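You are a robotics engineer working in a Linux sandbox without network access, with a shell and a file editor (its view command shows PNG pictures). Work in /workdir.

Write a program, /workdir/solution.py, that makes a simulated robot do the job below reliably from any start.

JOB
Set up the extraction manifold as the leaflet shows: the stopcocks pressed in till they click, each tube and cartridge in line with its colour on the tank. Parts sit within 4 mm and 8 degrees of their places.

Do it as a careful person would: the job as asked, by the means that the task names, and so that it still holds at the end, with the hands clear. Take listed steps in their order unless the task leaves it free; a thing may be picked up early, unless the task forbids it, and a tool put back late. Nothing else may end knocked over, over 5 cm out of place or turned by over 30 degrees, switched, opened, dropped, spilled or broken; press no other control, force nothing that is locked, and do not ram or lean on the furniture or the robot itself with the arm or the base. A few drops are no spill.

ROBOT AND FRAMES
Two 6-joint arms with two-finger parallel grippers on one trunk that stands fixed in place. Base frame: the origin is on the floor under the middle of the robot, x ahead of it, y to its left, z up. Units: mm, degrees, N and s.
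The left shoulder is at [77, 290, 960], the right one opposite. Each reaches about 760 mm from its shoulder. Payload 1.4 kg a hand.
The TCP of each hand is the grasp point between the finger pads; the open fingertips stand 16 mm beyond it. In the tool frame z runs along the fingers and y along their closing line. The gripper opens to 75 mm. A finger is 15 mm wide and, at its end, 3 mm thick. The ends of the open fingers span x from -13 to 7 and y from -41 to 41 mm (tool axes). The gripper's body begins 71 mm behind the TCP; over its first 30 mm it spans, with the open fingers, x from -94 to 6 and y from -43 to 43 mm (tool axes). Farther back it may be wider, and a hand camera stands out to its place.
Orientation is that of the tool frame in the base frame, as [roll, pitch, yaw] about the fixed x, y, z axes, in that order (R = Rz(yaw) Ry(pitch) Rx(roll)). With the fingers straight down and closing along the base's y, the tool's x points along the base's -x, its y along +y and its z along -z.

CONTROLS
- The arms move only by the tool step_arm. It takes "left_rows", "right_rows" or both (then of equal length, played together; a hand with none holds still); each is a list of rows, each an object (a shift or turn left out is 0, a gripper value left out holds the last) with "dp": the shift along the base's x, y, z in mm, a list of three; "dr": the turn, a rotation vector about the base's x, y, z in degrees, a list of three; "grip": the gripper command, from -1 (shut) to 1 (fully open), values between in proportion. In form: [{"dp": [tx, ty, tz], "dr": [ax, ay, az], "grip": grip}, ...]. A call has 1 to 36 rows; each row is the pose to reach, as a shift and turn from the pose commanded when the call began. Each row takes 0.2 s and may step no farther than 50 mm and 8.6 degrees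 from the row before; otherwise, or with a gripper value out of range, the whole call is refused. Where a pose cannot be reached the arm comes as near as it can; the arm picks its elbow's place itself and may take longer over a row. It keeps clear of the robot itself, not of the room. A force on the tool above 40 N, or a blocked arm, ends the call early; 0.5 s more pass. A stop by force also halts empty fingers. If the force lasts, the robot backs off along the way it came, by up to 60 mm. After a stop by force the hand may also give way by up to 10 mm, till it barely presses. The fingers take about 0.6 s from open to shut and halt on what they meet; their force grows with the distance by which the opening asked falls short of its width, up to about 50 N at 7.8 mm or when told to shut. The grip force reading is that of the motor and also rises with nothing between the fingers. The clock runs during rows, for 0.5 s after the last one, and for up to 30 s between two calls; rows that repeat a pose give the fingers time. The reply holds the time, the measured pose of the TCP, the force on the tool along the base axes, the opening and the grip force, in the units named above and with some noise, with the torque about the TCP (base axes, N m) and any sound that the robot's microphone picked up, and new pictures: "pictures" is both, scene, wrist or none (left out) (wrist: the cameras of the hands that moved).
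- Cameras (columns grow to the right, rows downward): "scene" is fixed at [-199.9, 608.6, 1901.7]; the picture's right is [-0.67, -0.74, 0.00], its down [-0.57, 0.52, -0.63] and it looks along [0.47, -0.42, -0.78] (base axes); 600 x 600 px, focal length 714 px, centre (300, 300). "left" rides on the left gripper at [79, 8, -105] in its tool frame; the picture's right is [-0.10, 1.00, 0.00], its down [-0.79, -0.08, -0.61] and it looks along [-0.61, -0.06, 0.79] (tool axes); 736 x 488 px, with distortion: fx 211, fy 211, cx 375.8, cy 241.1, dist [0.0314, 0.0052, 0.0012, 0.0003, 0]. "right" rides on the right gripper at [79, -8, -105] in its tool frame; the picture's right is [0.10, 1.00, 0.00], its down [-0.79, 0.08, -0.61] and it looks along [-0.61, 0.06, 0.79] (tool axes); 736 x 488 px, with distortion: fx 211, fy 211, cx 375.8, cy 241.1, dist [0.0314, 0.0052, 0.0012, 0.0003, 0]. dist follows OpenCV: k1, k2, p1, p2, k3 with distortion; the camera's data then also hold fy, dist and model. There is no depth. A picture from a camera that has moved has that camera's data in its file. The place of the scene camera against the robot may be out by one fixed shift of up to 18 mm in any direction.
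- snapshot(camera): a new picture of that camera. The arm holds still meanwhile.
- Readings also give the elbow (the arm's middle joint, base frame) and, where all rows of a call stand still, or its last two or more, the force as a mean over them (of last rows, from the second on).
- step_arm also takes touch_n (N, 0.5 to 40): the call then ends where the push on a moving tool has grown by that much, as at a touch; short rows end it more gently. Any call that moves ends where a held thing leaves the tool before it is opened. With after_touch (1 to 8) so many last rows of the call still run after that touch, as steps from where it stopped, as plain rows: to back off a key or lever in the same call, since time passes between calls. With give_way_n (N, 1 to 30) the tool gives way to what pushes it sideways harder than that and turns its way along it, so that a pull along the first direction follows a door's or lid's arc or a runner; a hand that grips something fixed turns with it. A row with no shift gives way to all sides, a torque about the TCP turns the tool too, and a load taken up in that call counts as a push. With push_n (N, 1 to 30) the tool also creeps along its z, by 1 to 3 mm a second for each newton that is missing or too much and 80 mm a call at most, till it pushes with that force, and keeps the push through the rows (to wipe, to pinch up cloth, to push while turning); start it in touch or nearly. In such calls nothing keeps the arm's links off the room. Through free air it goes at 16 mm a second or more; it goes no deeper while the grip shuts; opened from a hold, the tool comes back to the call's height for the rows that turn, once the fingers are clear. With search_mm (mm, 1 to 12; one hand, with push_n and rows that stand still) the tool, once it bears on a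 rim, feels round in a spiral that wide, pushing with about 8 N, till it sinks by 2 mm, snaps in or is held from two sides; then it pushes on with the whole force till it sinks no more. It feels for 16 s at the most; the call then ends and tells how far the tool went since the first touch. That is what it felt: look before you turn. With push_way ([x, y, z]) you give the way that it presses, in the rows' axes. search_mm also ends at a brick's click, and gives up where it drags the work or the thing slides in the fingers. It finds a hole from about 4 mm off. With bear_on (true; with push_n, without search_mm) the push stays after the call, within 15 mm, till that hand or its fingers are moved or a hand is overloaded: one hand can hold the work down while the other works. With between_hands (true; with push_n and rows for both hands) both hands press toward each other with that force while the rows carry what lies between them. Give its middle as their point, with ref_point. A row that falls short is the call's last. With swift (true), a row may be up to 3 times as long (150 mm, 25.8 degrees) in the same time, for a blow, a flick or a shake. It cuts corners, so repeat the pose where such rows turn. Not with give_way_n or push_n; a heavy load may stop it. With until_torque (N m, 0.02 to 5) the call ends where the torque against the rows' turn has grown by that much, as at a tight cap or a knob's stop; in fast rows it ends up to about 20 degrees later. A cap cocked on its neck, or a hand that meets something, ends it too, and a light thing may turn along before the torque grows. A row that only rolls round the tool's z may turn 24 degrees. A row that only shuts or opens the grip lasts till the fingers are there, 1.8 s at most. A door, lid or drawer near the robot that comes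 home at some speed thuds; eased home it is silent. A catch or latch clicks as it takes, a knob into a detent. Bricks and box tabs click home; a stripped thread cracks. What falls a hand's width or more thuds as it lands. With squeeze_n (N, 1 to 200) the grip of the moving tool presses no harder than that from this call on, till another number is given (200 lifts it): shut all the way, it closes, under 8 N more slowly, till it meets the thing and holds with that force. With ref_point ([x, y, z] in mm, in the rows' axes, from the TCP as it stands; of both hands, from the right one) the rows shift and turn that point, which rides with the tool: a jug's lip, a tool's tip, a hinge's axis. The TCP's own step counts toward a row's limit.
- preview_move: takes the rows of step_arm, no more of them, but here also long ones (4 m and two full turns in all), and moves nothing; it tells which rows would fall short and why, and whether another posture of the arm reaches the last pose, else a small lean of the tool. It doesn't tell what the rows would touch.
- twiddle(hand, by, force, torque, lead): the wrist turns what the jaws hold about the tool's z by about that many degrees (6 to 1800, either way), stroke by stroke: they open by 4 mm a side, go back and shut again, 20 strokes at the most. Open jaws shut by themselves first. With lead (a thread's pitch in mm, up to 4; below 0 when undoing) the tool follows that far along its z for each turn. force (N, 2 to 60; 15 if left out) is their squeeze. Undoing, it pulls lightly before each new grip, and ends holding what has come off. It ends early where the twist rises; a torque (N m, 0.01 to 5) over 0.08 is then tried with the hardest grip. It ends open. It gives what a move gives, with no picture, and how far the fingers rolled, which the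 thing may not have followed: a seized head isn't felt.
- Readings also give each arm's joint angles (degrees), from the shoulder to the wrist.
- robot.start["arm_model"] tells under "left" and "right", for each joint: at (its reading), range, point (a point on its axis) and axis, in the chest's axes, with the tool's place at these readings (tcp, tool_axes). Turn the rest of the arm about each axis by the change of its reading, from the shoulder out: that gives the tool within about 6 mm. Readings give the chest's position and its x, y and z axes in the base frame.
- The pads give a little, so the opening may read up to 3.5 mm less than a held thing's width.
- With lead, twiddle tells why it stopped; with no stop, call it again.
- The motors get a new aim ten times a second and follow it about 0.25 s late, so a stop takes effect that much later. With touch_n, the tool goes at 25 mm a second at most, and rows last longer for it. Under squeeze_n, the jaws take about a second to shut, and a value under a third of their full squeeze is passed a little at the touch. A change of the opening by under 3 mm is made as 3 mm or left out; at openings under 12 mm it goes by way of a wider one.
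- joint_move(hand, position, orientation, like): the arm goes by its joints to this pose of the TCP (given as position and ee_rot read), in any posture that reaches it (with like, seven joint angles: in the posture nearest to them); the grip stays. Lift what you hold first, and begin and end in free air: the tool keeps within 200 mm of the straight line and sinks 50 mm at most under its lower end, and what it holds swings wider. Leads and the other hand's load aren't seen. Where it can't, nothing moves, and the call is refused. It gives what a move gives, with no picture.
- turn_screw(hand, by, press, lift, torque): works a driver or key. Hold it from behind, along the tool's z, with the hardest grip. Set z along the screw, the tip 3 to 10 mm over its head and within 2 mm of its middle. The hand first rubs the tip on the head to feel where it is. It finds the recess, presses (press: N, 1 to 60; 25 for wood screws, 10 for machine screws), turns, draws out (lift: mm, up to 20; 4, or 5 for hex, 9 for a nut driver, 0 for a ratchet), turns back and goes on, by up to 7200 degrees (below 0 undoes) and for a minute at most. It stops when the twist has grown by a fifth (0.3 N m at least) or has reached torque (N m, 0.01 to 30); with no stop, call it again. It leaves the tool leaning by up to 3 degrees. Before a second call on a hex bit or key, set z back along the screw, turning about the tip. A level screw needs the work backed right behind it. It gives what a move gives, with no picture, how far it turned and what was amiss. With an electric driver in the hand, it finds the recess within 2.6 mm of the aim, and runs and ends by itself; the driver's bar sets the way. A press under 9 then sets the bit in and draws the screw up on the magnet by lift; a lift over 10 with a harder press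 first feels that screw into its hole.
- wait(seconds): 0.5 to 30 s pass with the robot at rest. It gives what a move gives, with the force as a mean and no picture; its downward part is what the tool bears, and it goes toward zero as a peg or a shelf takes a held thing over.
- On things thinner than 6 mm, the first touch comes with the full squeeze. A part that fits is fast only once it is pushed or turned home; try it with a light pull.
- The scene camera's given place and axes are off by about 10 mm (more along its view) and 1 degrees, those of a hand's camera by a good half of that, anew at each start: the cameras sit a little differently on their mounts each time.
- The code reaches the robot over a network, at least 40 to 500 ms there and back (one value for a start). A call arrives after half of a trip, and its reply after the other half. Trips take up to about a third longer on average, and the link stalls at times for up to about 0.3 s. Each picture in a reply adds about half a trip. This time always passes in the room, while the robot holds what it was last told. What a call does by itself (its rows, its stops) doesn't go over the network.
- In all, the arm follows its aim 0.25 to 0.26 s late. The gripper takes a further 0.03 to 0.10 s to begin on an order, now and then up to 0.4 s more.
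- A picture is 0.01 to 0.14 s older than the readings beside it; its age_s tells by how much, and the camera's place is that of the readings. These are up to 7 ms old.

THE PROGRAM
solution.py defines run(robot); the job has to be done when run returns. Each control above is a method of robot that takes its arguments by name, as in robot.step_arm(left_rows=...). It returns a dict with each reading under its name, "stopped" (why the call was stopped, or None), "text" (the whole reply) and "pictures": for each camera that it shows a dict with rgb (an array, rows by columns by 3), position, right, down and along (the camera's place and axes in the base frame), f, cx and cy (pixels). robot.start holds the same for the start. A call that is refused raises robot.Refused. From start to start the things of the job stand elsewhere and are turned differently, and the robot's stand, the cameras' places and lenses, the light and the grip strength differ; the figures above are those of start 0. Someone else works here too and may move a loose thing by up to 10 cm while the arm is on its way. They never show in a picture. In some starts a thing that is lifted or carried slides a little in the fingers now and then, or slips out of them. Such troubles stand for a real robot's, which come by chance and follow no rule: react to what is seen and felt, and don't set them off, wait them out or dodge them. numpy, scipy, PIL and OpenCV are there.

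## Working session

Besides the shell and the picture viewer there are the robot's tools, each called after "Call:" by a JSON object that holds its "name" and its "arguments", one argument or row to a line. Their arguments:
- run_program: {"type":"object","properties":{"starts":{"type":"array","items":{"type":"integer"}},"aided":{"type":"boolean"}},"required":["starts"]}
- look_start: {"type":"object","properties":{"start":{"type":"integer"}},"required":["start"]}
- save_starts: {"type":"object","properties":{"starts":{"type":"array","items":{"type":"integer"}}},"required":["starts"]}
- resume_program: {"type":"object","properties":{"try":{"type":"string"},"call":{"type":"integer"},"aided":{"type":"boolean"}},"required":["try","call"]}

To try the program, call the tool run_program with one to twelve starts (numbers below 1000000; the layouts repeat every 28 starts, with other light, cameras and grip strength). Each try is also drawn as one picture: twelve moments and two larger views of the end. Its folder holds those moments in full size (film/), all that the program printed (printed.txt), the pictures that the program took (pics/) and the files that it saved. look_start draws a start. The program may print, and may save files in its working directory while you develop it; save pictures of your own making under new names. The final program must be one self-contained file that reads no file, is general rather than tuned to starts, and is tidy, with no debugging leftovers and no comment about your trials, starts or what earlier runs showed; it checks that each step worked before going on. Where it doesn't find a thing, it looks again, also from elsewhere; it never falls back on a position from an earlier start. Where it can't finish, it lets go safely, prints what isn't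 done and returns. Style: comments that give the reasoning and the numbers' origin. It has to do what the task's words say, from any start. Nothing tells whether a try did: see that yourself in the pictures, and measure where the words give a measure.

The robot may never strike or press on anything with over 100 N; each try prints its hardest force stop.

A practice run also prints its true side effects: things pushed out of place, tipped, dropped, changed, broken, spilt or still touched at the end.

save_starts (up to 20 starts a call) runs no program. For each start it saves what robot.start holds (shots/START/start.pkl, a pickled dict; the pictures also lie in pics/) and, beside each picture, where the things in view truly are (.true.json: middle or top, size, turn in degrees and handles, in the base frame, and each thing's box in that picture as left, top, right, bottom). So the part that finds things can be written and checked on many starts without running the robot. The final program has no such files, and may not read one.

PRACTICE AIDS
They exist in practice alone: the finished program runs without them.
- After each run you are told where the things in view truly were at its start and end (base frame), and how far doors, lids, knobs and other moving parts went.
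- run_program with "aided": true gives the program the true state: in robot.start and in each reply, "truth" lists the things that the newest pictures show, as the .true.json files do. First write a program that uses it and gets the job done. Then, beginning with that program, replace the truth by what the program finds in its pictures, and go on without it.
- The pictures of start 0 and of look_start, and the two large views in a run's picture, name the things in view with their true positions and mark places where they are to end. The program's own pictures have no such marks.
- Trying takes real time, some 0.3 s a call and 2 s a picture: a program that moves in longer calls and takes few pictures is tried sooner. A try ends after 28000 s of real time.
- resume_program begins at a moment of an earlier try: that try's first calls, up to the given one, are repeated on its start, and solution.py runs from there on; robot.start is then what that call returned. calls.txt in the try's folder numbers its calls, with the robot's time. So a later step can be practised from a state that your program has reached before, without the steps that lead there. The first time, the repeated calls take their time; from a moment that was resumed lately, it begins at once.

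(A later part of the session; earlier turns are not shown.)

```bash
cd /workdir && cat src/c_things.py; grep -n "\* \|!!\|EXTRA\|JUMP" runs/016_start48/log.txt | sed -n 1,200p | cut -c1-200 | tail -90
```

```text
# ---------------------------------------------------------------- the things of the job
# All sizes were measured on the parts. Each thing's origin is under its middle; as the robot sees it, its x points
# to the right and its y away. Only the make of the things is known here; where they are is found in the pictures.

TABLE = 740.0                               # the bench's nominal height; the arms' bases are measured against it
PORTS = np.array([-94, -64, -34, 34, 64, 94.0])   # labels, rack holes and lid ports, along x
SLOTS = np.arange(-100, 101, 40.0)          # the places on the two boards
MAT = 8.0                                   # a board's thickness
LABEL_Y, LABEL_Z = -42.5, 62.7
TANK_FLOOR, TANK_RIM = 8.0, 125.0
RACK_FLOOR, RACK_TOP = 6.2, 62.0
LID_SEAT, LID_UNDERSIDE, PORT_TOP = 97.0, 29.5, 46.6
COCK_ROW, COCK_FOOT, COCK_TIP, COCK_TOP = -65.0, 4.0, 8.0, 32.0
CARTRIDGE_TIP = 8.0


def tank_shape():
    """Glass gives no sure edges, so the tank is measured by its six labels and its gauge."""
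    shape = Shape()
    for x in PORTS:
        corners = np.array([x, LABEL_Y, LABEL_Z]) + np.array([(-1, 0, -1), (1, 0, -1), (1, 0, 1), (-1, 0, 1)]) * (11.4, 0, 10.45)
        for k, outward in enumerate((-Z, X, Z, -X)):
            shape.line(corners[k], corners[(k + 1) % 4], outward, -Y, Y, VIVID, 3)
        shape.box((x - 11.4, x + 11.4), (LABEL_Y, -41.5), (40, 73.1))
    shape.disc((0, -67.9, 27), 18.3, LIGHT, (X, Z))
    shape.solid([(0, y, 27) + 20 * spoke for spoke in shape.spokes(0, (X, Z)) for y in (-67.9, -42)])
    shape.box((118, 141), (-6, 6), (46, 58))
    for side in (-1, 1):
        shape.box((-118, 118), sorted((36 * side, 42 * side)), (0, TANK_RIM), opaque=False)
        shape.box(sorted((112 * side, 118 * side)), (-42, 42), (0, TANK_RIM), opaque=False)
    shape.mark(PORTS, [LABEL_Y], LABEL_Z, COLOURED)
    shape.mark([-124, 0, 124], [LABEL_Y], LABEL_Z, COLOURED, -1)
    shape.mark([-64, 64], [LABEL_Y], LABEL_Z + 24, COLOURED, -1)
    shape.mark([0], [-55], 47, BLACK)
    return shape


def rack_shape():
    shape = Shape()
    shape.box((-107.9, 107.9), (-21, 21), (RACK_TOP - 3, RACK_TOP), LIGHT, 7)
    shape.box((-107.9, 107.9), (-21, 21), (22, 26))
    shape.box((-108.1, 108.1), (-30.1, 30.1), (1.4, 6.4), LIGHT, 7)
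    shape.cylinder((RACK_TOP, 108.5), 6.9, ANY, "tb")
    for x in PORTS:
        shape.disc((x, 0, RACK_TOP), 8.65, DARK)
    shape.mark([-100, -79, -49, -20, 20, 49, 79, 100], [-15, 15], RACK_TOP, WHITE)
    shape.mark([-100, -60, -20, 20, 60, 100], [31], RACK_TOP, WHITE, -1)
    shape.mark([-122, 122], [0, 15], RACK_TOP, WHITE, -1)
    shape.mark([0], [0], 85, WHITE, -1)
    return shape


def lid_shape():
    shape = Shape()
    shape.box((-133.3, 133.3), (-45.4, 45.4), (LID_UNDERSIDE, 38), LIGHT, 4)
    shape.cylinder((38, 63.5), 11.9, DARK, "tb")
    for x in PORTS:
        shape.cylinder((38, PORT_TOP), 6, DARK, "tb", x)
        shape.disc((x, 0, PORT_TOP), 2.6, DARK)
    for x, y in grid((-126, 126), (-30, 30)):
        shape.cylinder((0, LID_UNDERSIDE), 3, x=x, y=y)
    shape.mark([-124, -62, 0, 62, 124], [-37, 37], 38, WHITE)
    shape.mark([-124, -62, 0, 62, 124], [-60, 54], 38, WHITE, -1)
    shape.mark([-146, 146], [-30, 30], 38, WHITE, -1)
    shape.mark([-6, 0, 6], [0], 55, WHITE, -1)
    return shape


def tube_board_shape():
    shape = Shape(6.1)
    shape.box((-138.9, 138.9), (-179.3, 28.8), (0, MAT), VIVID, foot=False)
    shape.box((-120.3, 120.3), (-17.3, 17.3), (MAT, MAT + 39.9), LIGHT, foot=False)
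    shape.mark([-114, -40, 40, 114], [-11], MAT + 40, WHITE)
    shape.mark([-120, -80, -40, 0, 40, 80, 120], [0], MAT + 80, COLOURED, -1)
    return shape


def cartridge_board_shape():
    shape = Shape(6.1)
    shape.box((-123.9, 123.9), (-84.7, 153.3), (0, MAT), VIVID, foot=False)
    shape.box((-118.2, 118.2), (-16, 16), (MAT, MAT + 36.1), LIGHT, foot=False)
    shape.box((-116, 116), (COCK_ROW - 11, COCK_ROW + 11), (MAT, MAT + 12.6), LIGHT, foot=False)
    shape.mark([-112, -40, 40, 112], [-10], MAT + 36, WHITE)
    shape.mark([-112, -40, 40, 112], [COCK_ROW], MAT + 12.6, WHITE)
    shape.mark([-120, -80, -40, 0, 40, 80, 120], [0], MAT + 55, COLOURED, -1)
    return shape


def tube_shape():
    shape = Shape()
    shape.cylinder((64.3, 96.5), 8.1, VIVID, "nb")
    shape.cylinder((0, 100), 8)
    shape.mark([0], [0], 76, COLOURED)
    return shape


def stopcock_shape():
    shape = Shape(3.1)
    shape.cylinder((COCK_TIP, COCK_TOP), 6.2, LIGHT, "t")
    shape.cylinder((0, COCK_TIP), 2.1, ANY)
    shape.disc((0, 0, COCK_TOP), 2.45, DARK)
    shape.box((-1.4, 1.4), (-13.8, -8.1), (9.9, 22.9), VIVID, 1)
    shape.mark([0], [-11], 17, RED)
    return shape


def cartridge_shape():
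    shape = Shape()
    shape.cylinder((39.2, 69.5), 7.9, VIVID, "nb")
    shape.cylinder((73, 75), 9.8)
    shape.disc((0, 0, 75), 9.8, LIGHT)
    shape.cylinder((CARTRIDGE_TIP, 24), 7.7, ANY)
    shape.cylinder((24, 39.2), 7.7)
    shape.cylinder((0, CARTRIDGE_TIP), 2.1, ANY)
    shape.mark([0], [0], 49, COLOURED)
    return shape


# The outline of a finger as its own camera sees it, from the outer side round the tip to the pad's far edge,
# in tool axes with y counted outward from the pad.
FINGER_OUTLINE = np.array([(7, 19.6, -45.1), (6.9, 13.4, -30.1), (6.3, 6.75, -12.5), (6.45, 3.5, 5.1), (5.85, 2.05, 15.4),
                           (4.6, -0.1, 15.5), (-5.3, -0.75, 13.4), (-27.1, 0, -11.4), (-49.15, 1.5, -36.8)])
OPEN = 75.0


def finger_shape(width):
    shape = Shape()
    sections = [[(x, y, z) for x in (6.5, far) for y in (0, thickness)]
                for z, far, thickness in ((16, -5, 2.5), (5, -14, 3.6), (-12, -28, 6.8), (-62, -75, 26))]
    for side in (1, -1):
        for upper, lower in zip(sections, sections[1:]):
            shape.solid((np.array(upper + lower) + width / 2 * Y) * (1, side, 1))
        outline = (FINGER_OUTLINE + width / 2 * Y) * (1, side, 1)
        # The outline was measured on the open hand and holds for that alone.
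        for a, b, outward in zip(outline, outline[1:], [Y] * 4 + [Z, Z - 2 * Y, -Y, -Y] if width > OPEN - 1 else []):
            shape.line(a, b, outward * (1, side, 1), X, -X, DARK, 1)
    return shape


def gripper_shape():
    """The gripper behind its fingers: the body, the wrist, and the camera on its stick."""
    shape = Shape()
    shape.box((-94, 10), (-50, 50), (-90, -60))
    shape.cylinder((-210, -90), 32, x=-44)
    shape.box((66, 102), (-24, 24), (-140, -103), opaque=False)
    shape.box((-15, 66), (-12, 12), (-160, -122), opaque=False)
    return shape


304:239 * lower tube 0.8 [ 0.8 -1.  -0.3  0.  -0.2  0. ] [ 3.  -0.7  3.1]
307:241 * release lid  rack [-0.1 -0.9 -0.9 -0.  -0.2  0.1] real 457 cpu 70
310:243 * plan tube 13 left (90, 35) spin 0.0 fall 0 room [8. 6.] slack [149.9  49.7]
319:252   look l jump [ 0.1 -0.3 -0.1] tank 1.00 tube B 1.00 rack 0.66 lid 1.00 tube 0.82 tube* 1.00 held [-0.2  0.3  0.2 -0.7 -0.   0. ]
320:252 * pick tube 15.0 [ 1.2  0.2 -0.6 -0.   0.4 -0.2]
322:253 * watch right [533.4 -87.4 926.4] (1, 35)
324:255   look l jump [-0.3  0.2 -0.7] tank 0.99 tube B 0.97 rack 0.67 tube 0.76 tube* 0.91 held [-0.   0.   0.2 -0.  -0.1 -0. ]
328:259   JUMP l scene [-1. -2.  0.  0.  0.  0.]
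329:259   look l jump [-1.1 -1.7  0.3] tank 0.87 rack 0.61 tube 0.68 tube* 0.95 held [ 0.1 -0.  -0.1  0.2  0.3  0. ]
330:260   look r jump [ 0.5 -0.6  0.1] cartrB 1.00 rack 0.64 tube 0.87 tube* 1.00 held [ 0.1  0.6  0.1  0.5 -0.1  0. ]
332:262   look l jump [-0.2 -0.1  0.2] tank 0.90 rack 0.59 tube 0.65 tube* 0.95 held [-0.  -0.2  0.1 -0.1  0.1 -0. ]
333:263   look r jump [0. 0. 0.] cartrB 1.00 rack 0.63 tube 0.87 tube* 1.00 held [ 0.   0.2  0.   0.1 -0.   0. ]
345:274 * lower tube 3.0 [-1.   0.   2.8 -0.1 -0.   0.1] [-2.2  1.   0.6]
346:275   look l jump [ 0.  -0.1  0.2] tank 0.98 rack 0.67 tube 0.51 tube* 0.86 held [-0.1  0.1  0.3  0.1 -0.   0. ]
347:276   look r jump [ 0.1  0.1 -0.1] cartrB 1.00 rack 0.62 tube 0.78 tube* 1.00 held [ 0.   0.1 -0.   0.  -0.   0. ]
349:277 * lower tube 0.8 [ 0.   0.2  1.4 -0.1 -0.   0.1] [-2.3  0.6  0.1]
352:279 * release lid  rack [ 0.1 -1.  -0.9 -0.1 -0.3  0.2] real 521 cpu 77
355:281 * plan tube 10 left (100, 40) spin 0.0 fall 6 room [8.  2.2] slack [162.3  69.5]
367:293   look l jump [ 0.5 -0.2 -0.3] tube B 0.69 lid 1.00 tube* 0.95 held [-0.5 -0.  -0.1 -0.  -0.7 -0. ]
368:293 * pick tube 14.7 [-0.3  0.9  0.6 -1.   0.1 -0.1]
370:294 * watch right [546.5 -58.1 927.2] (1, 35)
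372:296   look l jump [-0.5 -0.5 -0.6] tube B 1.00 rack 0.90 tube* 0.95 held [-0.3  0.1  0.1 -0.1  0.2  0. ]
376:300   JUMP l scene [0. 1. 1. 0. 0. 0.]
377:300   look l jump [0.1 1.1 0.5] tank 1.00 rack 0.58 tube 0.69 tube* 0.86 held [ 0.   0.2 -0.2 -0.   0.3 -0. ]
378:301   look r jump [ 0.2 -0.2  0.1] cartrB 1.00 rack 0.55 tube 0.94 tube* 1.00 held [-0.   0.6  0.1  0.7  0.  -0. ]
380:303   JUMP l scene [-1. -2.  0.  0.  0.  0.]
381:303   look l jump [-0.9 -2.1  0.1] tank 0.93 rack 0.58 tube 0.83 tube* 0.95 held [-0.  -0.1  0.1  0.   0.1  0. ]
382:304   look r jump [-0.   0.1 -0. ] cartrB 1.00 rack 0.52 tube 0.91 tube* 1.00 held [-0.   0.3 -0.   0.1 -0.  -0. ]
393:314 * lower tube 9.0 [ 0.1  0.3  9.2 -0.1 -0.2  0.1] [ 0.5 -0.3  1.1]
394:315   look l jump [-0.2 -0.3  0.4] tank 1.00 rack 0.61 tube 0.42 tube* 0.76 held [ 0.1 -0.1  0.1 -0.   0.2 -0. ]
395:316   look r jump [ 0.   0.  -0.1] cartrB 1.00 rack 0.47 tube 0.88 tube* 1.00 held [ 0.  -0.1 -0.1 -0.2 -0.   0. ]
397:317 * lower tube 6.8 [ 0.5  0.2  7.   0.1 -0.1  0. ] [ 0.1 -0.4  1.2]
400:319 * release lid  rack [-0.  -1.  -1.  -0.1 -0.3  0.3] real 592 cpu 83
401:320   JUMP l scene [ 0. -1. -2.  0.  0.  0.]
404:321 * plan lid 8 left (90, 35) spin 0.0 fall 0 room [8. 8.] slack [276.4  40. ]
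414:331   look l jump [ 0.2 -0.3  0.6] tank 0.98 tube B 0.93 rack 0.50 lid* 0.90 tube 0.65 held [-0.5 -0.1 -0.1 -0.1 -0.   0.2]
415:331 * pick lid 23.2 [-0.2  0.1  0.3  0.1 -0.   0.2]
417:332 * watch right [424.5 -26.5 976.3] (29, 49)
419:334   look l jump [ 0.   0.8 -0.9] tank 0.97 tube B 1.00 rack 0.60 lid* 0.86 tube 0.44 held [ 0.1  0.1  0.4 -0.  -0.  -0. ]
423:338   look l jump [-0.1  1.2 -0.7] tank 0.80 cartrB 0.96 rack 0.51 lid* 0.86 tube 0.69 cartr 0.89 held [ 0.2 -0.   0.  -0.2  0.  -0.1]
424:339   look r jump [ 0.1 -0.4 -0.6] tank 0.90 rack 0.60 lid* 0.69 tube 0.45 held [-0.  0. -0. -0. -0. -0.]
426:341   look l jump [-0.4  0.  -0.5] tank 0.88 cartrB 1.00 rack 0.53 lid* 0.88 tube 0.60 cartr 0.90 held [ 0.1  0.1  0.  -0.  -0.   0. ]
427:342   look r jump [-0.1 -0.  -0.1] tank 0.91 rack 0.60 lid* 0.69 tube 0.36 held [ 0.  0. -0. -0.  0. -0.]
429:344   look l jump [-0.1 -0.2  0.1] tank 0.88 cartrB 1.00 rack 0.53 lid* 0.86 tube 0.63 cartr 0.89 held [ 0.  -0.1 -0.3 -0.  -0.   0. ]
430:345   look r jump [-0. -0. -0.] tank 0.89 rack 0.60 lid* 0.67 tube 0.41 held [-0. -0.  0.  0. -0. -0.]
442:356 * lower lid 3.0 [ 0.1 -0.1  2.2 -0.   0.  -0. ] [ 0.2  0.1 -2.4]
443:357   JUMP l scene [ 0. -1.  0.  0.  0.  0.]
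444:357   look l jump [-0.3 -0.9  0.1] tank 0.96 cartrB 1.00 rack 0.34 lid* 0.89 tube 0.00 cartr 1.00 held [-0.1  0.   0.   0.   0.   0.1]
445:358   look r jump [ 0.  -0.1 -0.1] tank 0.92 rack 0.47 lid* 0.86 tube 0.25 held [-0.  -0.1  0.   0.  -0.  -0. ]
447:359 * lower lid 0.8 [-0.  -0.6  0.9 -0.1 -0.1 -0. ] [ 1.4 -0.8 -2.2]
450:361 * release lid [ 0.  0.  0.  0. -0. -0.] rack [-0.1 -0.9 -0.8 -0.1 -0.4  0.3] real 663 cpu 94
453:363 * plan stopcock 15 left (70, 40) spin 0.0 fall 0 room [6.1 6.9] slack [85.8 49.8]
465:375   look l jump [-0.6 -1.1 -1.3] tank 0.92 cartrB 0.92 rack 0.37 lid 0.41 tube 0.83 stopc* 0.55 stopc 0.76 cartr 1.00 held [-0.   0.3  0.9 -0.6 -0.4  0.3]
466:375 * pick stopcock 11.5 [ 1.  -1.8  2.9 -0.5  0.6  0.2]
468:377   look l jump [ 0.4  0.7 -0.7] tank 0.91 cartrB 0.94 rack 0.49 lid 0.91 tube 0.47 stopc* 0.75 stopc 0.77 cartr 0.94 held [-0.   0.3 -0.2 -0.   0.4 -0. ]
473:381 * watch right [557.2 -18.3 965.8] (1, 50)
474:382   look l jump [0.6 1.  0. ] tank 0.88 cartrB 1.00 rack 0.32 lid 0.85 stopc* 0.70 cartr 0.89 held [-0.3  0.4 -0.1  0.3  0.9  0.6]
475:383   look r jump [-0.3  0.1  0.1] lid 0.89 stopc* 0.79 held [ 0.1  0.3 -0.  -0.1  0.   0. ]
477:385   look l jump [-0.7 -0.5  0.5] tank 0.81 cartrB 1.00 rack 0.29 lid 0.73 stopc* 0.85 cartr 0.65 held [-0.1  0.1  0.2  0.   0.3 -0.4]
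478:386   look r jump [-0.1 -0.1  0.1] lid 0.88 stopc* 0.50 held [ 0.1  0.3 -0.1  0.  -0.   0.1]
484:391 * lower stopcock 3.0 [ 0.1 -0.1  3.6  0.  -0.1 -0.1] [ 2.3 -0.4  0.6]
485:392   look l jump [-0.  -0.1 -0.5] tank 0.92 cartrB 1.00 rack 0.42 lid 0.84 tube 0.00 stopc* 0.65 cartr 0.79 held [ 0.1 -0.  -0.4  0.   0.2 -0. ]
486:393   look r jump [ 0.  -0.1 -0. ] lid 0.91 stopc* 0.79 held [-0.1 -0.1  0.1  0.   0.  -0.1]
489:395 * lower stopcock 0.8 [ 0.5 -0.3  0.8  0.1 -0.3  0.1] [-3.4  0.7  0.7]
501:407     step l 5 [-4.7  2.3 -3.9] [0.7 1.2 0.1]  -> [595.7, 145.0, 902.1] F [3.3, -0.8, 22.2] w 11.5 53.7 ('EXTRA', {'heard': 'snap'})
503:408 * press True 22.2 [ 2.3 -0.3  2.8]
506:410 * release lid [-0.  -0.8 -1.4 -0.1 -0.2  0.1] rack [-0.1 -0.9 -0.9 -0.  -0.4  0.3] real 791 cpu 108
509:412 * plan stopcock 16 left (70, 40) spin 0.0 fall 0 room [6.3 6.6] slack [52.4 55.2]
519:422   look l jump [ 0.1  0.3 -0.5] cartrB 0.91 rack 0.28 lid 0.46 tube 0.91 stopc* 0.82 stopc 0.69 cartr 1.00 held [ 0.3 -0.3  1.2  1.3  0.1 -0.7]
520:422 * pick stopcock 11.5 [-0.3 -0.4  0.7  0.  -1.1 -0.7]
522:424   look l jump [-0.9  0.  -0.8] tank 1.00 cartrB 0.81 rack 0.24 lid 0.87 tube 0.46 stopc* 0.86 stopc 0.80 cartr 0.96 held [ 0.3 -0.2  0.1  0.4 -0.7 -0.5]
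527:428 * watch right [552.2 -46.4 964.6] (1, 50)
528:429   look l jump [-0.1  0.  -0.6] tank 0.91 cartrB 1.00 rack 0.30 lid 0.88 stopc 0.92 stopc* 0.91 cartr 0.89 held [-0.   0.1 -0.3  0.2 -0.2 -0. ]
529:430   JUMP r scene [-1.  1.  0.  0.  0.  0.]
530:430   look r jump [-1.4  0.9  0.4] lid 0.89 stopc 0.83 stopc* 0.78 held [ 0.2  0.6 -0.4 -0.5  0.4  0.1]
532:432   look l jump [-0.5 -0.7  0. ] tank 0.89 cartrB 1.00 rack 0.27 lid 0.82 stopc 0.92 stopc* 0.86 cartr 0.86 held [ 0.  -0.   0.2  0.1 -0.1  0.1]
533:433   look r jump [-0.1 -0.   0.1] lid 0.88 stopc 0.73 stopc* 0.78 held [-0.1 -0.1 -0.1 -0.3  0.1 -0. ]
535:435   look l jump [-0.1 -0.5 -0.2] tank 0.92 cartrB 1.00 rack 0.27 lid 0.85 stopc 0.92 stopc* 0.82 cartr 0.89 held [ 0.1 -0.2  0.4  0.1 -0.1  0.2]
536:436   look r jump [-0.1  0.   0.1] lid 0.89 stopc 0.73 stopc* 0.78 held [ 0.1  0.2 -0.1  0.   0.  -0. ]
538:438   look l jump [ 0.1  0.1 -0.1] tank 0.88 cartrB 1.00 rack 0.31 lid 0.86 stopc 1.00 stopc* 0.82 cartr 0.86 held [ 0.1 -0.1 -0.   0.1 -0.1  0.1]
539:439   look r jump [-0. -0.  0.] lid 0.90 stopc 0.64 stopc* 0.83 held [-0.  -0.1 -0.  -0.2  0.1 -0. ]
545:444 * lower stopcock 3.0 [-0.5 -0.1  2.7 -0.   0.1 -0.1] [ 4.5 -1.4  0.4]
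546:445   look l jump [-0.   0.  -0.3] tank 0.95 cartrB 1.00 rack 0.34 lid 0.87 stopc 1.00 stopc* 0.91 cartr 0.89 held [-0.2  0.1 -0.1  0.1 -0.2 -0.1]
547:446   look r jump [-0.  0.  0.] lid 0.89 stopc 0.64 stopc* 0.67 held [ 0.   0.  -0.  -0.1  0.  -0. ]
549:447 * lower stopcock 0.8 [ 0.2  0.1  1.4 -0.2  0.1 -0.1] [ 1.6 -0.2  1.1]
563:461     step l 5 [-8.4  3.3 -4.8] [1.  2.  0.1]  -> [583.3, 116.1, 898.8] F [5.7, -2.1, 24.2] w 11.5 53.9 ('EXTRA', {'heard': 'snap'})
565:462 * press True 24.2 [-5.2  1.6 -3.1]
568:464 * release lid [ 0.1 -0.3 -1.3 -0.  -0.2 -0. ] rack [-0.1 -0.9 -0.9 -0.  -0.4  0.3] real 932 cpu 121
571:466 * plan stopcock 17 left (70, 50) spin 0.0 fall 0 room [6.5 6.2] slack [ 49.3 100.6]
586:481   look l jump [-0.2 -0.2 -0.9] cartrB 0.96 rack 0.24 lid 0.25 stopc* 0.71 stopc 0.65 cartr 1.00 held [ 0.3  0.   1.1 -0.4  0.1 -0.3]
```

```bash
cd /workdir && awk '$1>=448 && $1<=462' runs/016_start48/log.txt | cut -c1-170; echo; awk '$1>=500 && $1<=575' runs/016_start48/log.txt | cut -c1-190
```

```text
448     step l 5 [-2.6  1.9 -3.7] [0.5 0.8 0.2]  -> [590.6, 112.8, 917.0] F [-1.1, -0.4, 1.9] w 11.5 54.0 
449     step l 5 [-5.6  2.2 -5.5] [0.7 1.6 0.1]  -> [590.6, 113.2, 916.0] F [-3.1, 1.5, 1.9] w 11.5 53.8 
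450     step l 5 [-11.2   4.1  -9.1] [1.1 3.1 0.2]  -> [589.5, 113.0, 915.0] F [2.0, -0.3, 6.9] w 11.5 54.4 
451     step l 5 [-3.2  1.7 -3.6] [0.5 0.9 0.1]  -> [589.2, 113.2, 914.4] F [3.9, -2.2, 8.9] w 11.5 53.8 
452     step l 5 [-3.3  2.  -3.7] [0.6 0.9 0.1]  -> [588.6, 113.7, 913.4] F [-2.5, 0.5, 8.5] w 11.5 54.2 
453     step l 5 [-9.8  3.8 -7.2] [1.1 2.6 0.2]  -> [587.2, 114.7, 912.3] F [-0.2, -0.6, 12.1] w 11.5 54.3 
454     step l 5 [-3.8  2.  -3.5] [0.6 1.  0.1]  -> [587.2, 115.2, 911.8] F [1.7, -0.2, 13.3] w 11.5 54.8 
455     step l 5 [-4.3  2.1 -3.6] [0.6 1.1 0.1]  -> [586.5, 114.5, 911.0] F [2.0, -0.9, 15.5] w 11.5 54.1 
456     step l 5 [-5.2  2.2 -4.2] [0.7 1.3 0.1]  -> [585.7, 114.1, 909.6] F [1.6, 0.0, 17.0] w 11.5 54.3 
457     step l 5 [-5.4  2.9 -4.4] [0.8 1.4 0.1]  -> [585.3, 115.9, 908.1] F [0.1, -0.1, 17.3] w 11.5 53.8 
458     step l 5 [-9.1  3.5 -5.7] [1.  2.3 0.1]  -> [584.5, 116.3, 907.0] F [4.1, -1.7, 19.8] w 11.5 54.2 
459     step l 5 [-4.3  1.9 -3.8] [0.6 1.1 0. ]  -> [584.2, 115.6, 905.7] F [2.0, -1.1, 21.6] w 11.5 53.7 
460     step l 5 [-8.2  3.4 -4.7] [1.  2.  0.1]  -> [583.3, 116.6, 901.4] F [1.0, -1.6, 21.7] w 11.5 53.9 
461     step l 5 [-8.4  3.3 -4.8] [1.  2.  0.1]  -> [583.3, 116.1, 898.8] F [5.7, -2.1, 24.2] w 11.5 53.9 ('EXTRA', {'heard': 'snap'})
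462     step l 16 [ 84.2 -36.9  67.5] [-10.7 -22.1  -1.8]  -> [589.5, 113.4, 916.2] F [-5.2, 1.6, -3.1] w 11.5 54.1 
462 * press True 24.2 [-5.2  1.6 -3.1]

500   look l jump [-0.2  0.2 -0.6] tank 0.99 cartrB 1.00 rack 0.27 lid 0.84 tube 0.04 stopc 1.00 stopc* 0.82 cartr 0.92 held [0.  0.  0.2 0.  0.  0. ]
501   look r jump [-0. -0.  0.] lid 0.89 stopc 0.28 stopc* 0.62 held [ 0.   0.1 -0.   0.  -0.   0. ]
502     step l 3 [ 0.1  0.2 -2.5] [-0.1 -0.  -0.1]  -> [574.9, 84.8, 929.0] F [0.4, 0.1, -0.8] w 11.3 53.6 
503     step l 3 [ 0.7  0.2 -2.5] [-0.2 -0.1 -0. ]  -> [576.8, 85.6, 928.3] F [0.3, -0.3, 1.7] w 11.3 53.6 
504     step l 3 [-0.7 -0.2 -2.5] [-0.  0. -0.]  -> [576.0, 85.8, 926.1] F [-0.3, 0.2, 1.2] w 11.3 54.1 
505     step l 3 [-0.1 -0.4 -2.5] [-0. -0. -0.]  -> [576.0, 84.8, 922.5] F [-2.1, 1.1, 0.5] w 11.3 54.0 
506     step l 3 [-0.   0.3 -2.5] [-0.1 -0.  -0. ]  -> [576.5, 84.9, 921.2] F [0.4, 0.2, 1.6] w 11.5 53.3 
507     step l 3 [-0.4  0.3 -2.5] [-0.  0.  0.]  -> [575.7, 85.7, 918.3] F [1.3, 0.0, 1.1] w 11.3 56.3 
507 * lower stopcock 3.0 [-0.2  0.4  3.   0.1 -0.1  0.1] [ 0.8 -0.2  0.9]
508   look l jump [ 0.2 -0.5  0.3] tank 0.98 cartrB 0.98 rack 0.36 lid 0.92 tube 0.08 stopc* 0.76 cartr 0.92 held [ 0.1 -0.1  0.1  0.  -0.   0.2]
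509   look r jump [-0.1  0.1  0.2] lid 0.88 stopc 0.43 stopc* 0.69 held [ 0.   0.  -0.1  0.1 -0.   0. ]
510     step l 3 [ 0.4 -0.  -2.5] [-0.   0.1 -0.1]  -> [575.7, 85.8, 916.4] F [-0.5, -1.0, 1.5] w 11.3 53.5 
510 * lower stopcock 0.8 [-0.4  0.2  1.4  0.  -0.3  0.4] [ 0.2 -0.1  1.6]
511     step l 5 [-3.9  1.9 -5.1] [0.6 1.3 0.2]  -> [576.3, 85.9, 915.8] F [-3.6, 1.0, 0.9] w 11.3 54.0 
512     step l 5 [-9.5  3.4 -9.9] [1.  2.9 0.1]  -> [574.9, 85.5, 915.2] F [-1.8, -0.2, 3.8] w 11.3 53.8 
513     step l 5 [-6.2  2.9 -6.8] [0.8 1.8 0.2]  -> [574.2, 86.2, 914.3] F [1.3, -0.1, 7.7] w 11.3 53.3 
514     step l 5 [-5.4  3.  -6. ] [0.8 1.6 0.2]  -> [573.7, 87.2, 912.8] F [0.0, -0.1, 7.3] w 11.3 54.0 
515     step l 5 [-8.   3.5 -7.5] [1.  2.3 0.2]  -> [573.0, 87.2, 911.4] F [1.7, -0.4, 12.5] w 11.3 53.4 
516     step l 5 [-3.4  2.  -3.5] [0.6 0.9 0.2]  -> [573.0, 87.5, 910.9] F [2.2, -0.1, 13.9] w 11.3 53.9 
517     step l 5 [-2.9  2.  -3.1] [0.5 0.8 0.2]  -> [572.2, 86.4, 910.6] F [1.9, -0.1, 14.2] w 11.3 54.0 
518     step l 5 [-4.9  3.1 -4.9] [0.8 1.3 0.2]  -> [572.3, 87.7, 909.6] F [0.6, -0.3, 16.7] w 11.3 58.0 
519     step l 5 [-6.7  3.3 -5.6] [0.9 1.8 0.2]  -> [570.6, 89.0, 907.3] F [2.9, -1.2, 15.7] w 11.3 53.6 
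520     step l 5 [-7.6  3.9 -6.2] [1.1 2.  0.2]  -> [570.1, 89.2, 906.2] F [2.9, -0.8, 19.1] w 11.3 54.0 
521     step l 5 [-6.7  3.8 -5.4] [1.  1.7 0.2]  -> [569.8, 89.4, 905.1] F [1.1, -0.8, 21.6] w 11.3 54.3 
522     step l 5 [-8.1  3.8 -5.5] [1.  2.  0.2]  -> [569.4, 90.4, 902.4] F [4.6, -2.4, 20.8] w 11.5 55.4 
523     step l 5 [-7.8  4.2 -5.5] [1.2 1.9 0.2]  -> [568.8, 91.3, 899.8] F [5.9, -2.4, 22.3] w 11.5 53.0 
524     step l 15 [ 81.1 -40.8  75. ] [-11.3 -22.3  -2.5]  -> [576.2, 85.1, 916.2] F [-1.0, 1.0, 1.6] w 11.5 53.5 
524 * press False 22.3 [-1.   1.   1.6]
525     step l 2 [0. 0. 0.] [0. 0. 0.]  -> [575.0, 85.4, 914.5] F [-2.1, 0.6, 0.0] w 19.3 0.0 
526     step l 7 [-21.8  21.1  25.7] [ 0.1  0.  -0. ]  -> [555.3, 105.6, 939.5] F [4.3, -0.3, -0.4] w 19.3 0.0 
526 * release lid [-0.3 -0.5 -1.3 -0.1 -0.2  0.1] rack [-0.1 -0.8 -0.9 -0.  -0.4  0.3] real 1121 cpu 135
527   look l jump [-0.  -0.3 -0.5] tank 1.00 cartrB 0.96 rack 0.31 lid 0.88 tube 0.08 stopc 0.95 cartr 0.61 
528   look r jump [ 0.1  0.3 -0. ] lid 0.89 stopc 0.50 
528 !! Setback: the stopcock has not clicked
528 * plan stopcock 17 left (90, 40) spin 0.0 fall 0 room [8.  6.9] slack [73.9 67.3]
529     step r 3 [-11.1 -35.   20.3] [-0.7 14.8 -0.4]  -> [567.2, -70.3, 975.7] F [0.5, 0.0, -0.1] w 20.9 0.0 
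529 * watch right [559.5 -75.2 970.6] (-1, 36)
530     step l 1 [ 0.   0.1 12. ] [0. 0. 0.]  -> [554.4, 106.1, 951.8] F [-1.0, 0.1, -1.1] w 19.3 0.0 
531     step l 4 [ 23.7 -23.    4.9] [ 3.5  8.  19.5]  -> [578.7, 85.1, 959.8] F [-4.5, 3.0, -0.6] w 26.5 0.1 
532   look l jump [0.4 0.8 0.7] rack 0.14 lid 0.92 stopc 0.92 
533     step l 4 [-0.6 -2.2 -8.4] [0.1 0.4 0.7]  -> [576.6, 82.5, 950.5] F [-2.2, 2.0, -2.2] w 26.5 0.2 
534     step l 3 [ 0.9 -0.3 -1.8] [-0.1 -0.3  0.1]  -> [578.1, 82.1, 947.6] F [2.0, -0.1, 0.0] w 26.5 0.0 
535     step l 5 [ -0.2  -0.1 -28.5] [ 0.1 -0.4 -0.1]  -> [577.3, 81.4, 920.9] F [-0.7, 0.4, 1.5] w 26.5 0.2 
536   look l jump [0.3 0.6 0.3] tank 0.98 rack 0.25 lid 0.91 tube 0.00 stopc 0.92 
537     step l 3 [ 0.3  0.  -2. ] [-0.  -0.1  0.1]  -> [577.1, 81.5, 918.2] F [-0.1, 0.2, 1.5] w 26.5 0.1 
538     step l 2 [0. 0. 0.] [0. 0. 0.]  -> [578.3, 81.1, 917.2] F [0.2, 0.2, 0.2] w 11.5 53.8 
539   look l jump [-0.   0.1 -0.4] tank 0.99 rack 0.28 lid 0.89 tube 0.00 stopc 0.95 stopc* 0.92 held [-0.3 -0.1  0.7  0.5 -0.1 -0.1]
539 * pick stopcock 11.5 [-0.9  1.1  1.5 -0.2 -0.1 -0. ]
540     step l 5 [-5.8  2.7 -6.4] [0.8 1.7 0. ]  -> [577.8, 82.0, 916.6] F [3.2, -1.4, 2.5] w 11.5 54.9 
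541     step l 5 [-2.3  0.9 -3.2] [ 0.3  0.7 -0. ]  -> [577.3, 82.1, 915.7] F [1.7, -0.9, 4.6] w 11.5 54.4 
542     step l 5 [-1.6  1.1 -2.6] [0.3 0.5 0.1]  -> [577.6, 81.4, 915.1] F [-2.6, 1.9, 2.8] w 11.5 53.8 
543     step l 5 [-7.6  3.5 -7.1] [1.  2.1 0. ]  -> [577.3, 82.7, 914.3] F [2.7, -0.8, 9.4] w 11.5 54.1 
544     step l 5 [-4.   1.6 -4.1] [ 0.5  1.1 -0. ]  -> [576.8, 82.8, 913.6] F [2.1, -0.2, 10.7] w 11.5 54.3 
545     step l 5 [-4.8  2.2 -4.8] [0.6 1.3 0. ]  -> [575.9, 82.6, 912.6] F [0.0, 0.7, 11.2] w 11.5 53.4 
546     step l 5 [-9.8  4.2 -7.7] [ 1.1  2.6 -0. ]  -> [575.1, 84.2, 911.1] F [0.3, -0.8, 15.3] w 11.5 53.4 
547     step l 5 [-3.2  1.3 -2.8] [ 0.3  0.8 -0. ]  -> [575.0, 83.6, 910.4] F [0.8, -0.2, 17.2] w 11.5 53.8 
548     step l 5 [-5.9  2.2 -4.3] [ 0.6  1.5 -0. ]  -> [574.7, 84.9, 909.4] F [0.0, -0.6, 17.8] w 11.5 53.8 
549     step l 5 [-7.   2.7 -4.8] [ 0.7  1.8 -0. ]  -> [572.9, 84.3, 907.0] F [0.3, 0.5, 19.3] w 11.5 53.7 
550     step l 5 [-8.6  3.9 -5.4] [1.  2.2 0. ]  -> [572.4, 84.6, 906.0] F [-0.3, 0.4, 21.2] w 11.5 54.1 
551     step l 5 [-8.9  3.6 -5.2] [ 0.9  2.2 -0. ]  -> [571.3, 84.4, 904.5] F [1.7, -0.1, 22.6] w 11.5 54.1 
552     step l 5 [-8.5  3.5 -4.9] [ 0.9  2.1 -0. ]  -> [571.0, 85.1, 902.9] F [6.3, -2.1, 23.2] w 11.5 54.1 
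553     step l 5 [-6.1  2.6 -4.4] [ 0.7  1.5 -0. ]  -> [571.1, 86.7, 899.1] F [1.7, -1.1, 23.0] w 11.5 53.7 
554     step l 16 [ 84.1 -36.   67.6] [ -9.5 -22.1   0. ]  -> [578.2, 81.3, 917.1] F [-3.9, 1.4, 0.6] w 11.5 53.6 
554 * press False 23.2 [-3.9  1.4  0.6]
555     step l 2 [0. 0. 0.] [0. 0. 0.]  -> [578.1, 81.5, 917.1] F [1.6, 0.0, 0.0] w 19.3 0.1 
556     step l 7 [ 0.1  0.2 40. ] [ 0. -0. -0.]  -> [578.1, 82.3, 954.5] F [-0.4, -0.6, -0.5] w 19.3 0.1 
556 * release lid [ 0.5 -0.1 -1.3 -0.1 -0.2 -0.1] rack [-0.  -0.8 -0.8 -0.  -0.4  0.3] real 1205 cpu 139
557   look l jump [-0.1  0.1 -0.6] tank 1.00 rack 0.13 lid 0.94 stopc 0.92 
558   look r jump [-0.3 -0.3 -0.3] cartrB 1.00 lid 0.92 stopc 0.50 
558 !! Setback: the stopcock has not clicked
558 * plan stopcock 17 left (90, 40) spin 0.0 fall 0 room [8.  6.9] slack [73.4 67.5]
558 * watch right [558.3 -75.8 968.9] (-1, 35)
559     step l 1 [-0.3  0.1  1.9] [ 0.1  0.3 -2.3]  -> [578.2, 81.7, 957.3] F [2.0, -2.2, -0.9] w 26.5 0.1 
560   look l jump [-0.5 -0.6  0.3] tank 1.00 rack 0.09 lid 0.71 stopc 0.36 
561     step l 4 [ 0.2  0.9 -6.2] [0.1 0.4 0.2]  -> [577.7, 83.4, 954.5] F [-0.7, 0.2, 2.1] w 26.5 0.1 
562     step l 3 [ 0.3 -0.3 -4.3] [0. 0. 0.]  -> [576.7, 84.2, 950.5] F [0.6, -0.2, 1.4] w 26.5 0.2 
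563     step l 3 [ 1.  -0.9 -1.5] [-0.1 -0.2  0. ]  -> [577.6, 83.7, 947.7] F [-3.1, 0.6, 0.4] w 26.5 0.1 
564     step l 5 [  0.3  -0.9 -28.4] [-0.1 -0.3  0.1]  -> [579.5, 81.2, 921.5] F [-0.5, -0.3, 0.5] w 26.5 0.0 
565   look l jump [0.3 0.2 0.4] tank 0.99 rack 0.23 lid 0.91 tube 0.00 stopc 0.86 
566     step l 3 [-1.3  0.8 -2.5] [-0. -0.  0.]  -> [577.7, 81.5, 913.9] F [2.8, -1.4, 0.4] w 26.5 0.1 
567     step l 3 [-0.1  0.6  2.8] [0.  0.1 0.1]  -> [578.6, 81.3, 919.0] F [-1.4, 0.5, -0.3] w 26.5 0.0 
568     step l 3 [-0.7  0.8 -0.7] [0.1 0.1 0.1]  -> [577.8, 82.0, 917.7] F [2.2, -1.0, -0.3] w 26.5 0.0 
569     step l 2 [0. 0. 0.] [0. 0. 0.]  -> [578.1, 82.0, 917.8] F [0.5, -1.4, -0.1] w 11.5 53.8 
570   look l jump [ 0.1  0.1 -0.2] tank 1.00 rack 0.29 lid 0.88 tube 0.00 stopc 0.89 stopc* 0.92 held [-0.1 -0.2  0.8  0.6  0.3  0.5]
570 * pick stopcock 11.5 [-1.   0.6  0.9 -0.  -0.5  0.5]
571     step l 5 [-5.6  2.6 -6.2] [0.7 1.6 0. ]  -> [577.4, 82.3, 916.7] F [1.5, -0.4, 3.6] w 11.5 54.1 
572     step l 5 [-2.9  1.4 -3.6] [0.4 0.9 0. ]  -> [577.4, 83.6, 916.2] F [-1.1, 1.0, 3.4] w 11.5 54.6 
573     step l 5 [-8.   3.4 -7.5] [1.  2.2 0. ]  -> [577.1, 83.9, 915.3] F [2.5, -0.7, 8.8] w 11.5 54.4 
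574     step l 5 [-1.8  0.9 -2.2] [0.2 0.5 0. ]  -> [576.6, 83.4, 914.9] F [1.8, -1.6, 8.1] w 11.5 54.1 
575     step l 5 [-2.1  0.6 -2.5] [ 0.2  0.6 -0. ]  -> [576.2, 82.5, 914.6] F [-2.4, 1.1, 7.4] w 11.5 54.0 
```

```bash
cd /workdir && grep -h "\* press" runs/01[0-9]_*/log.txt | wc -l; for d in runs/01[1-6]_*; do echo -n "$d: "; grep "\* press" $d/log.txt | awk '{printf "%s%s ", $5, ($4=="True"?"":"!")}'; echo; done
```

```text
136
runs/011_start0: 19.3 16.1 23.6 32.5! 33.5! 31.2! 32.8! 
runs/011_start10: 18.1 24.2! 24.3 25.3! 24.0 22.0 16.9 24.5 
runs/011_start11: 20.8! 20.5 21.8 23.5 22.5 21.3 26.4 
runs/011_start12: 
runs/011_start13: 23.9 20.4 16.9 29.3 16.1 22.0 
runs/011_start2: 20.8! 21.5 21.2! 21.7 23.1! 24.7 27.4 20.9 18.1 
runs/011_start3: 15.6! 21.6 22.1 23.8 28.8 21.5 22.7 
runs/011_start5: 22.9 26.5 25.8 20.6 21.5 19.1 
runs/011_start6: 16.2! 29.9 22.0 21.3 22.8 22.5 25.9 
runs/011_start7: 20.9 22.5! 24.2 22.1! 21.8 21.3 19.5 26.3 
runs/011_start8: 
runs/011_start9: 19.7 22.8! 24.8 16.9 26.6 25.6 25.3 
runs/012_start12: 16.9 22.2! 26.7 20.3 21.9 18.0 20.9 
runs/012_start14: 18.8 21.8 23.8! 26.4 23.5 27.1 18.7 
runs/013_start15: 
runs/013_start16: 
runs/013_start17: 
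runs/013_start18: 
runs/013_start19: 
runs/013_start20: 
runs/013_start21: 
runs/013_start22: 
runs/013_start23: 
runs/013_start24: 
runs/013_start25: 
runs/013_start26: 
runs/014_start20: 
runs/014_start25: 21.4! 25.0 21.1 23.0! 26.6 20.6 25.3 19.9 
runs/014_start26: 23.3! 25.4 19.8 21.0 21.1 25.6 24.1 
runs/015_start25: 
runs/016_start30: 22.3 22.0! 26.1 20.6 19.8 25.0 20.8 2.0 
runs/016_start48: 22.2 24.2 22.3! 23.2! 22.6! 23.3! 22.9! 24.9! 
runs/016_start53: 27.9 22.1! 23.9 22.0 21.1! 18.3 25.7 19.9 grep: runs/013_start15/log.txt: No such file or directory
grep: runs/013_start16/log.txt: No such file or directory
grep: runs/013_start17/log.txt: No such file or directory
grep: runs/013_start18/log.txt: No such file or directory
grep: runs/013_start19/log.txt: No such file or directory
grep: runs/013_start20/log.txt: No such file or directory
grep: runs/013_start21/log.txt: No such file or directory
grep: runs/013_start22/log.txt: No such file or directory
grep: runs/013_start23/log.txt: No such file or directory
grep: runs/013_start24/log.txt: No such file or directory
grep: runs/013_start25/log.txt: No such file or directory
grep: runs/013_start26/log.txt: No such file or directory
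grep: runs/015_start25/log.txt: No such file or directory
```

```bash
cd /workdir && grep "\* plan stop\|\* press\|EXTRA\|!!\|\* lower stop" runs/011_start0/log.txt | cut -c1-190 | tail -32; n=$(grep "\* press" runs/011_start0/log.txt | sed -n 4p | cut -d' ' -f1); awk -v n=$n '$1>=n-22 && $1<=n+4' runs/011_start0/log.txt | cut -c1-170
```

```text
393 * plan stopcock 20 right (100, 50) spin 0.0 fall 0 room [6.6 7.2]
441     step r 5 [-6.8 -5.2 -6.8] [-1.4  1.9  0.2]  -> [514.9, 146.7, 906.9] F [0.7, -0.1, 19.3] w 11.2 49.7 ('EXTRA', {'heard': 'snap'})
442 * press True 19.3 [-2.9 -4.4 -2.5]
446 * plan stopcock 19 right (100, 45) spin 0.0 fall 0 room [6.5 7. ]
496     step r 5 [-4.7 -3.7 -4.9] [-1.   1.3  0.1]  -> [519.8, 117.4, 910.3] F [2.0, 2.9, 15.1] w 11.2 50.1 ('EXTRA', {'heard': 'snap'})
497 * press True 16.1 [-3.  -2.5 -1.7]
501 * plan stopcock 18 right (100, 40) spin 0.0 fall 0 room [6.4 6.9]
550     step r 5 [-4.3 -3.  -3.7] [-0.8  1.2  0.1]  -> [526.9, 87.8, 906.2] F [2.8, 2.3, 23.6] w 11.2 50.1 ('EXTRA', {'heard': 'snap'})
551 * press True 23.6 [0.1 0.5 0.1]
555 !! Setback: the tank is not where it was
558 * plan stopcock 18 left (70, 25) spin 0.0 fall 0 room [6.9 6.4]
587 * press False 32.5 [ 2.2 -1.8 -0.3]
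591 !! Setback: the stopcock has not clicked
591 * plan stopcock 18 left (70, 25) spin 0.0 fall 0 room [6.6 6.4]
618 * press False 33.5 [-0.7  1.9  0.3]
622 !! Setback: the stopcock has not clicked
622 * plan stopcock 18 left (70, 25) spin 0.0 fall 0 room [6.5 6.4]
647 * press False 31.2 [ 2.4 -1.3 -0.7]
651 !! Setback: the stopcock has not clicked
651 * plan stopcock 18 left (70, 25) spin 0.0 fall 0 room [6.6 6.4]
678 * press False 32.8 [-5.   2.3  0.2]
682 !! Setback: the stopcock has not clicked
682 !! Not done: the stopcock has not clicked
565   look l jump [-0.2  0.5 -0.5] tank 0.94 tube B 1.00 cartrB 0.87 rack 0.40 lid 0.88 stopc 0.47 cartr 0.58 
566     step l 3 [ 0.9 -0.1 -0.6] [-0.  -0.1 -0. ]  -> [536.9, 85.1, 909.8] F [-1.7, 0.2, -0.6] w 26.2 0.1 
567     step l 3 [-0.4 -0.1 -2. ] [0.1 0.1 0. ]  -> [536.5, 85.4, 907.2] F [1.8, -2.2, 0.6] w 26.2 0.1 
568     step l 2 [0. 0. 0.] [0. 0. 0.]  -> [536.5, 85.8, 906.4] F [3.8, -2.2, 1.9] w 11.3 50.1 
569   look l jump [-0.1 -0.3  0.1] tank 0.91 tube B 1.00 cartrB 0.83 rack 0.38 lid 0.89 stopc* 0.68 stopc 0.52 cartr 0.38 ('held', array([-0.1,  0.4, -0. , -0.3, -0.6, -1
569 * pick stopcock 11.4 [ 0.4 -0.2  0.5 -0.6  0.4 -0.9]
570     step l 5 [ 2.4 -1.5 -0.6] [-0.3 -0.5  0. ]  -> [536.8, 85.7, 906.0] F [2.5, -1.2, 2.8] w 11.4 49.8 
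571     step l 5 [ 0.8 -1.  -1.2] [-0.2 -0.1 -0. ]  -> [536.6, 84.8, 905.4] F [-1.8, 0.3, 1.7] w 11.4 50.3 
572     step l 5 [-6.9  3.  -5.2] [ 0.8  1.8 -0.1]  -> [536.5, 85.4, 905.0] F [-0.5, 1.0, 3.9] w 11.4 50.1 
573     step l 5 [-5.7  2.3 -4.4] [ 0.6  1.5 -0. ]  -> [536.1, 85.4, 904.1] F [-1.3, -0.2, 7.1] w 11.4 50.2 
574     step l 5 [-3.8  1.7 -2.9] [ 0.4  1.  -0. ]  -> [535.7, 85.2, 903.5] F [-1.9, 0.9, 7.9] w 11.3 50.0 
575     step l 5 [-5.6  2.3 -3.4] [ 0.6  1.5 -0. ]  -> [535.3, 85.8, 903.2] F [2.0, -1.2, 12.6] w 11.4 50.4 
576     step l 5 [-0.4 -0.4 -1.6] [-0.1  0.2 -0. ]  -> [535.3, 85.8, 902.4] F [-2.0, 0.8, 11.8] w 11.4 49.7 
577     step l 5 [-7.5  3.4 -3.9] [ 0.9  1.9 -0. ]  -> [533.8, 86.0, 901.5] F [-1.3, 0.0, 15.8] w 11.4 49.8 
578     step l 5 [-5.1  2.4 -2.8] [ 0.6  1.3 -0. ]  -> [533.5, 85.9, 901.2] F [-1.2, 1.1, 17.6] w 11.4 50.5 
579     step l 5 [-5.3  2.1 -2.7] [ 0.5  1.4 -0. ]  -> [532.1, 86.2, 899.4] F [-0.7, 1.5, 19.7] w 11.3 50.3 
580     step l 5 [-4.   1.3 -2.3] [ 0.3  1.  -0. ]  -> [531.8, 86.9, 898.5] F [0.9, -0.6, 20.1] w 11.3 49.7 
581     step l 5 [-4.5  1.6 -2.8] [ 0.4  1.2 -0. ]  -> [531.0, 86.6, 897.6] F [1.4, -1.3, 24.4] w 11.4 50.8 
582     step l 5 [-1.4  0.3 -1.8] [0.1 0.4 0. ]  -> [530.9, 86.7, 895.6] F [0.3, 0.8, 23.2] w 11.3 50.2 
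583     step l 5 [-3.3  1.1 -2.6] [ 0.3  0.9 -0. ]  -> [530.9, 87.7, 893.9] F [3.1, -1.3, 26.1] w 11.3 49.9 
584     step l 5 [-2.5  0.7 -3. ] [0.2 0.7 0. ]  -> [530.0, 86.8, 892.0] F [-0.7, 0.3, 26.2] w 11.4 49.8 
585     step l 5 [-6.7  2.8 -3.2] [ 0.7  1.7 -0. ]  -> [529.5, 87.1, 890.8] F [-0.1, 0.4, 29.4] w 11.4 49.7 
586     step l 5 [-5.9  2.4 -2.6] [ 0.6  1.5 -0. ]  -> [529.0, 86.9, 890.1] F [-0.6, 0.1, 32.5] w 11.3 49.6 
587     step l 19 [ 65.5 -24.8  46.9] [ -6.5 -17.5   0.3]  -> [536.8, 85.3, 905.5] F [2.2, -1.8, -0.3] w 11.4 50.1 
587 * press False 32.5 [ 2.2 -1.8 -0.3]
588     step l 2 [0. 0. 0.] [0. 0. 0.]  -> [537.1, 85.1, 906.0] F [-0.7, -0.1, -1.3] w 19.3 0.0 
589     step l 7 [-16.4   3.4  36.2] [0. 0. 0.]  -> [521.2, 87.6, 941.4] F [3.7, -1.3, -0.3] w 19.3 0.1 
590   look l jump [ 0.5  0.9 -0.3] tank 0.86 tube B 0.96 cartrB 1.00 rack 0.48 lid 0.87 stopc 0.50 cartr 0.58 
591   look r jump [ 0.1 -0.1 -0.2] tank 0.65 rack 0.25 lid 0.97 stopc 0.48 
591 !! Setback: the stopcock has not clicked
591 * plan stopcock 18 left (70, 25) spin 0.0 fall 0 room [6.6 6.4]
591 * watch right [557.7 -78.5 970. ] (15, 35)
```

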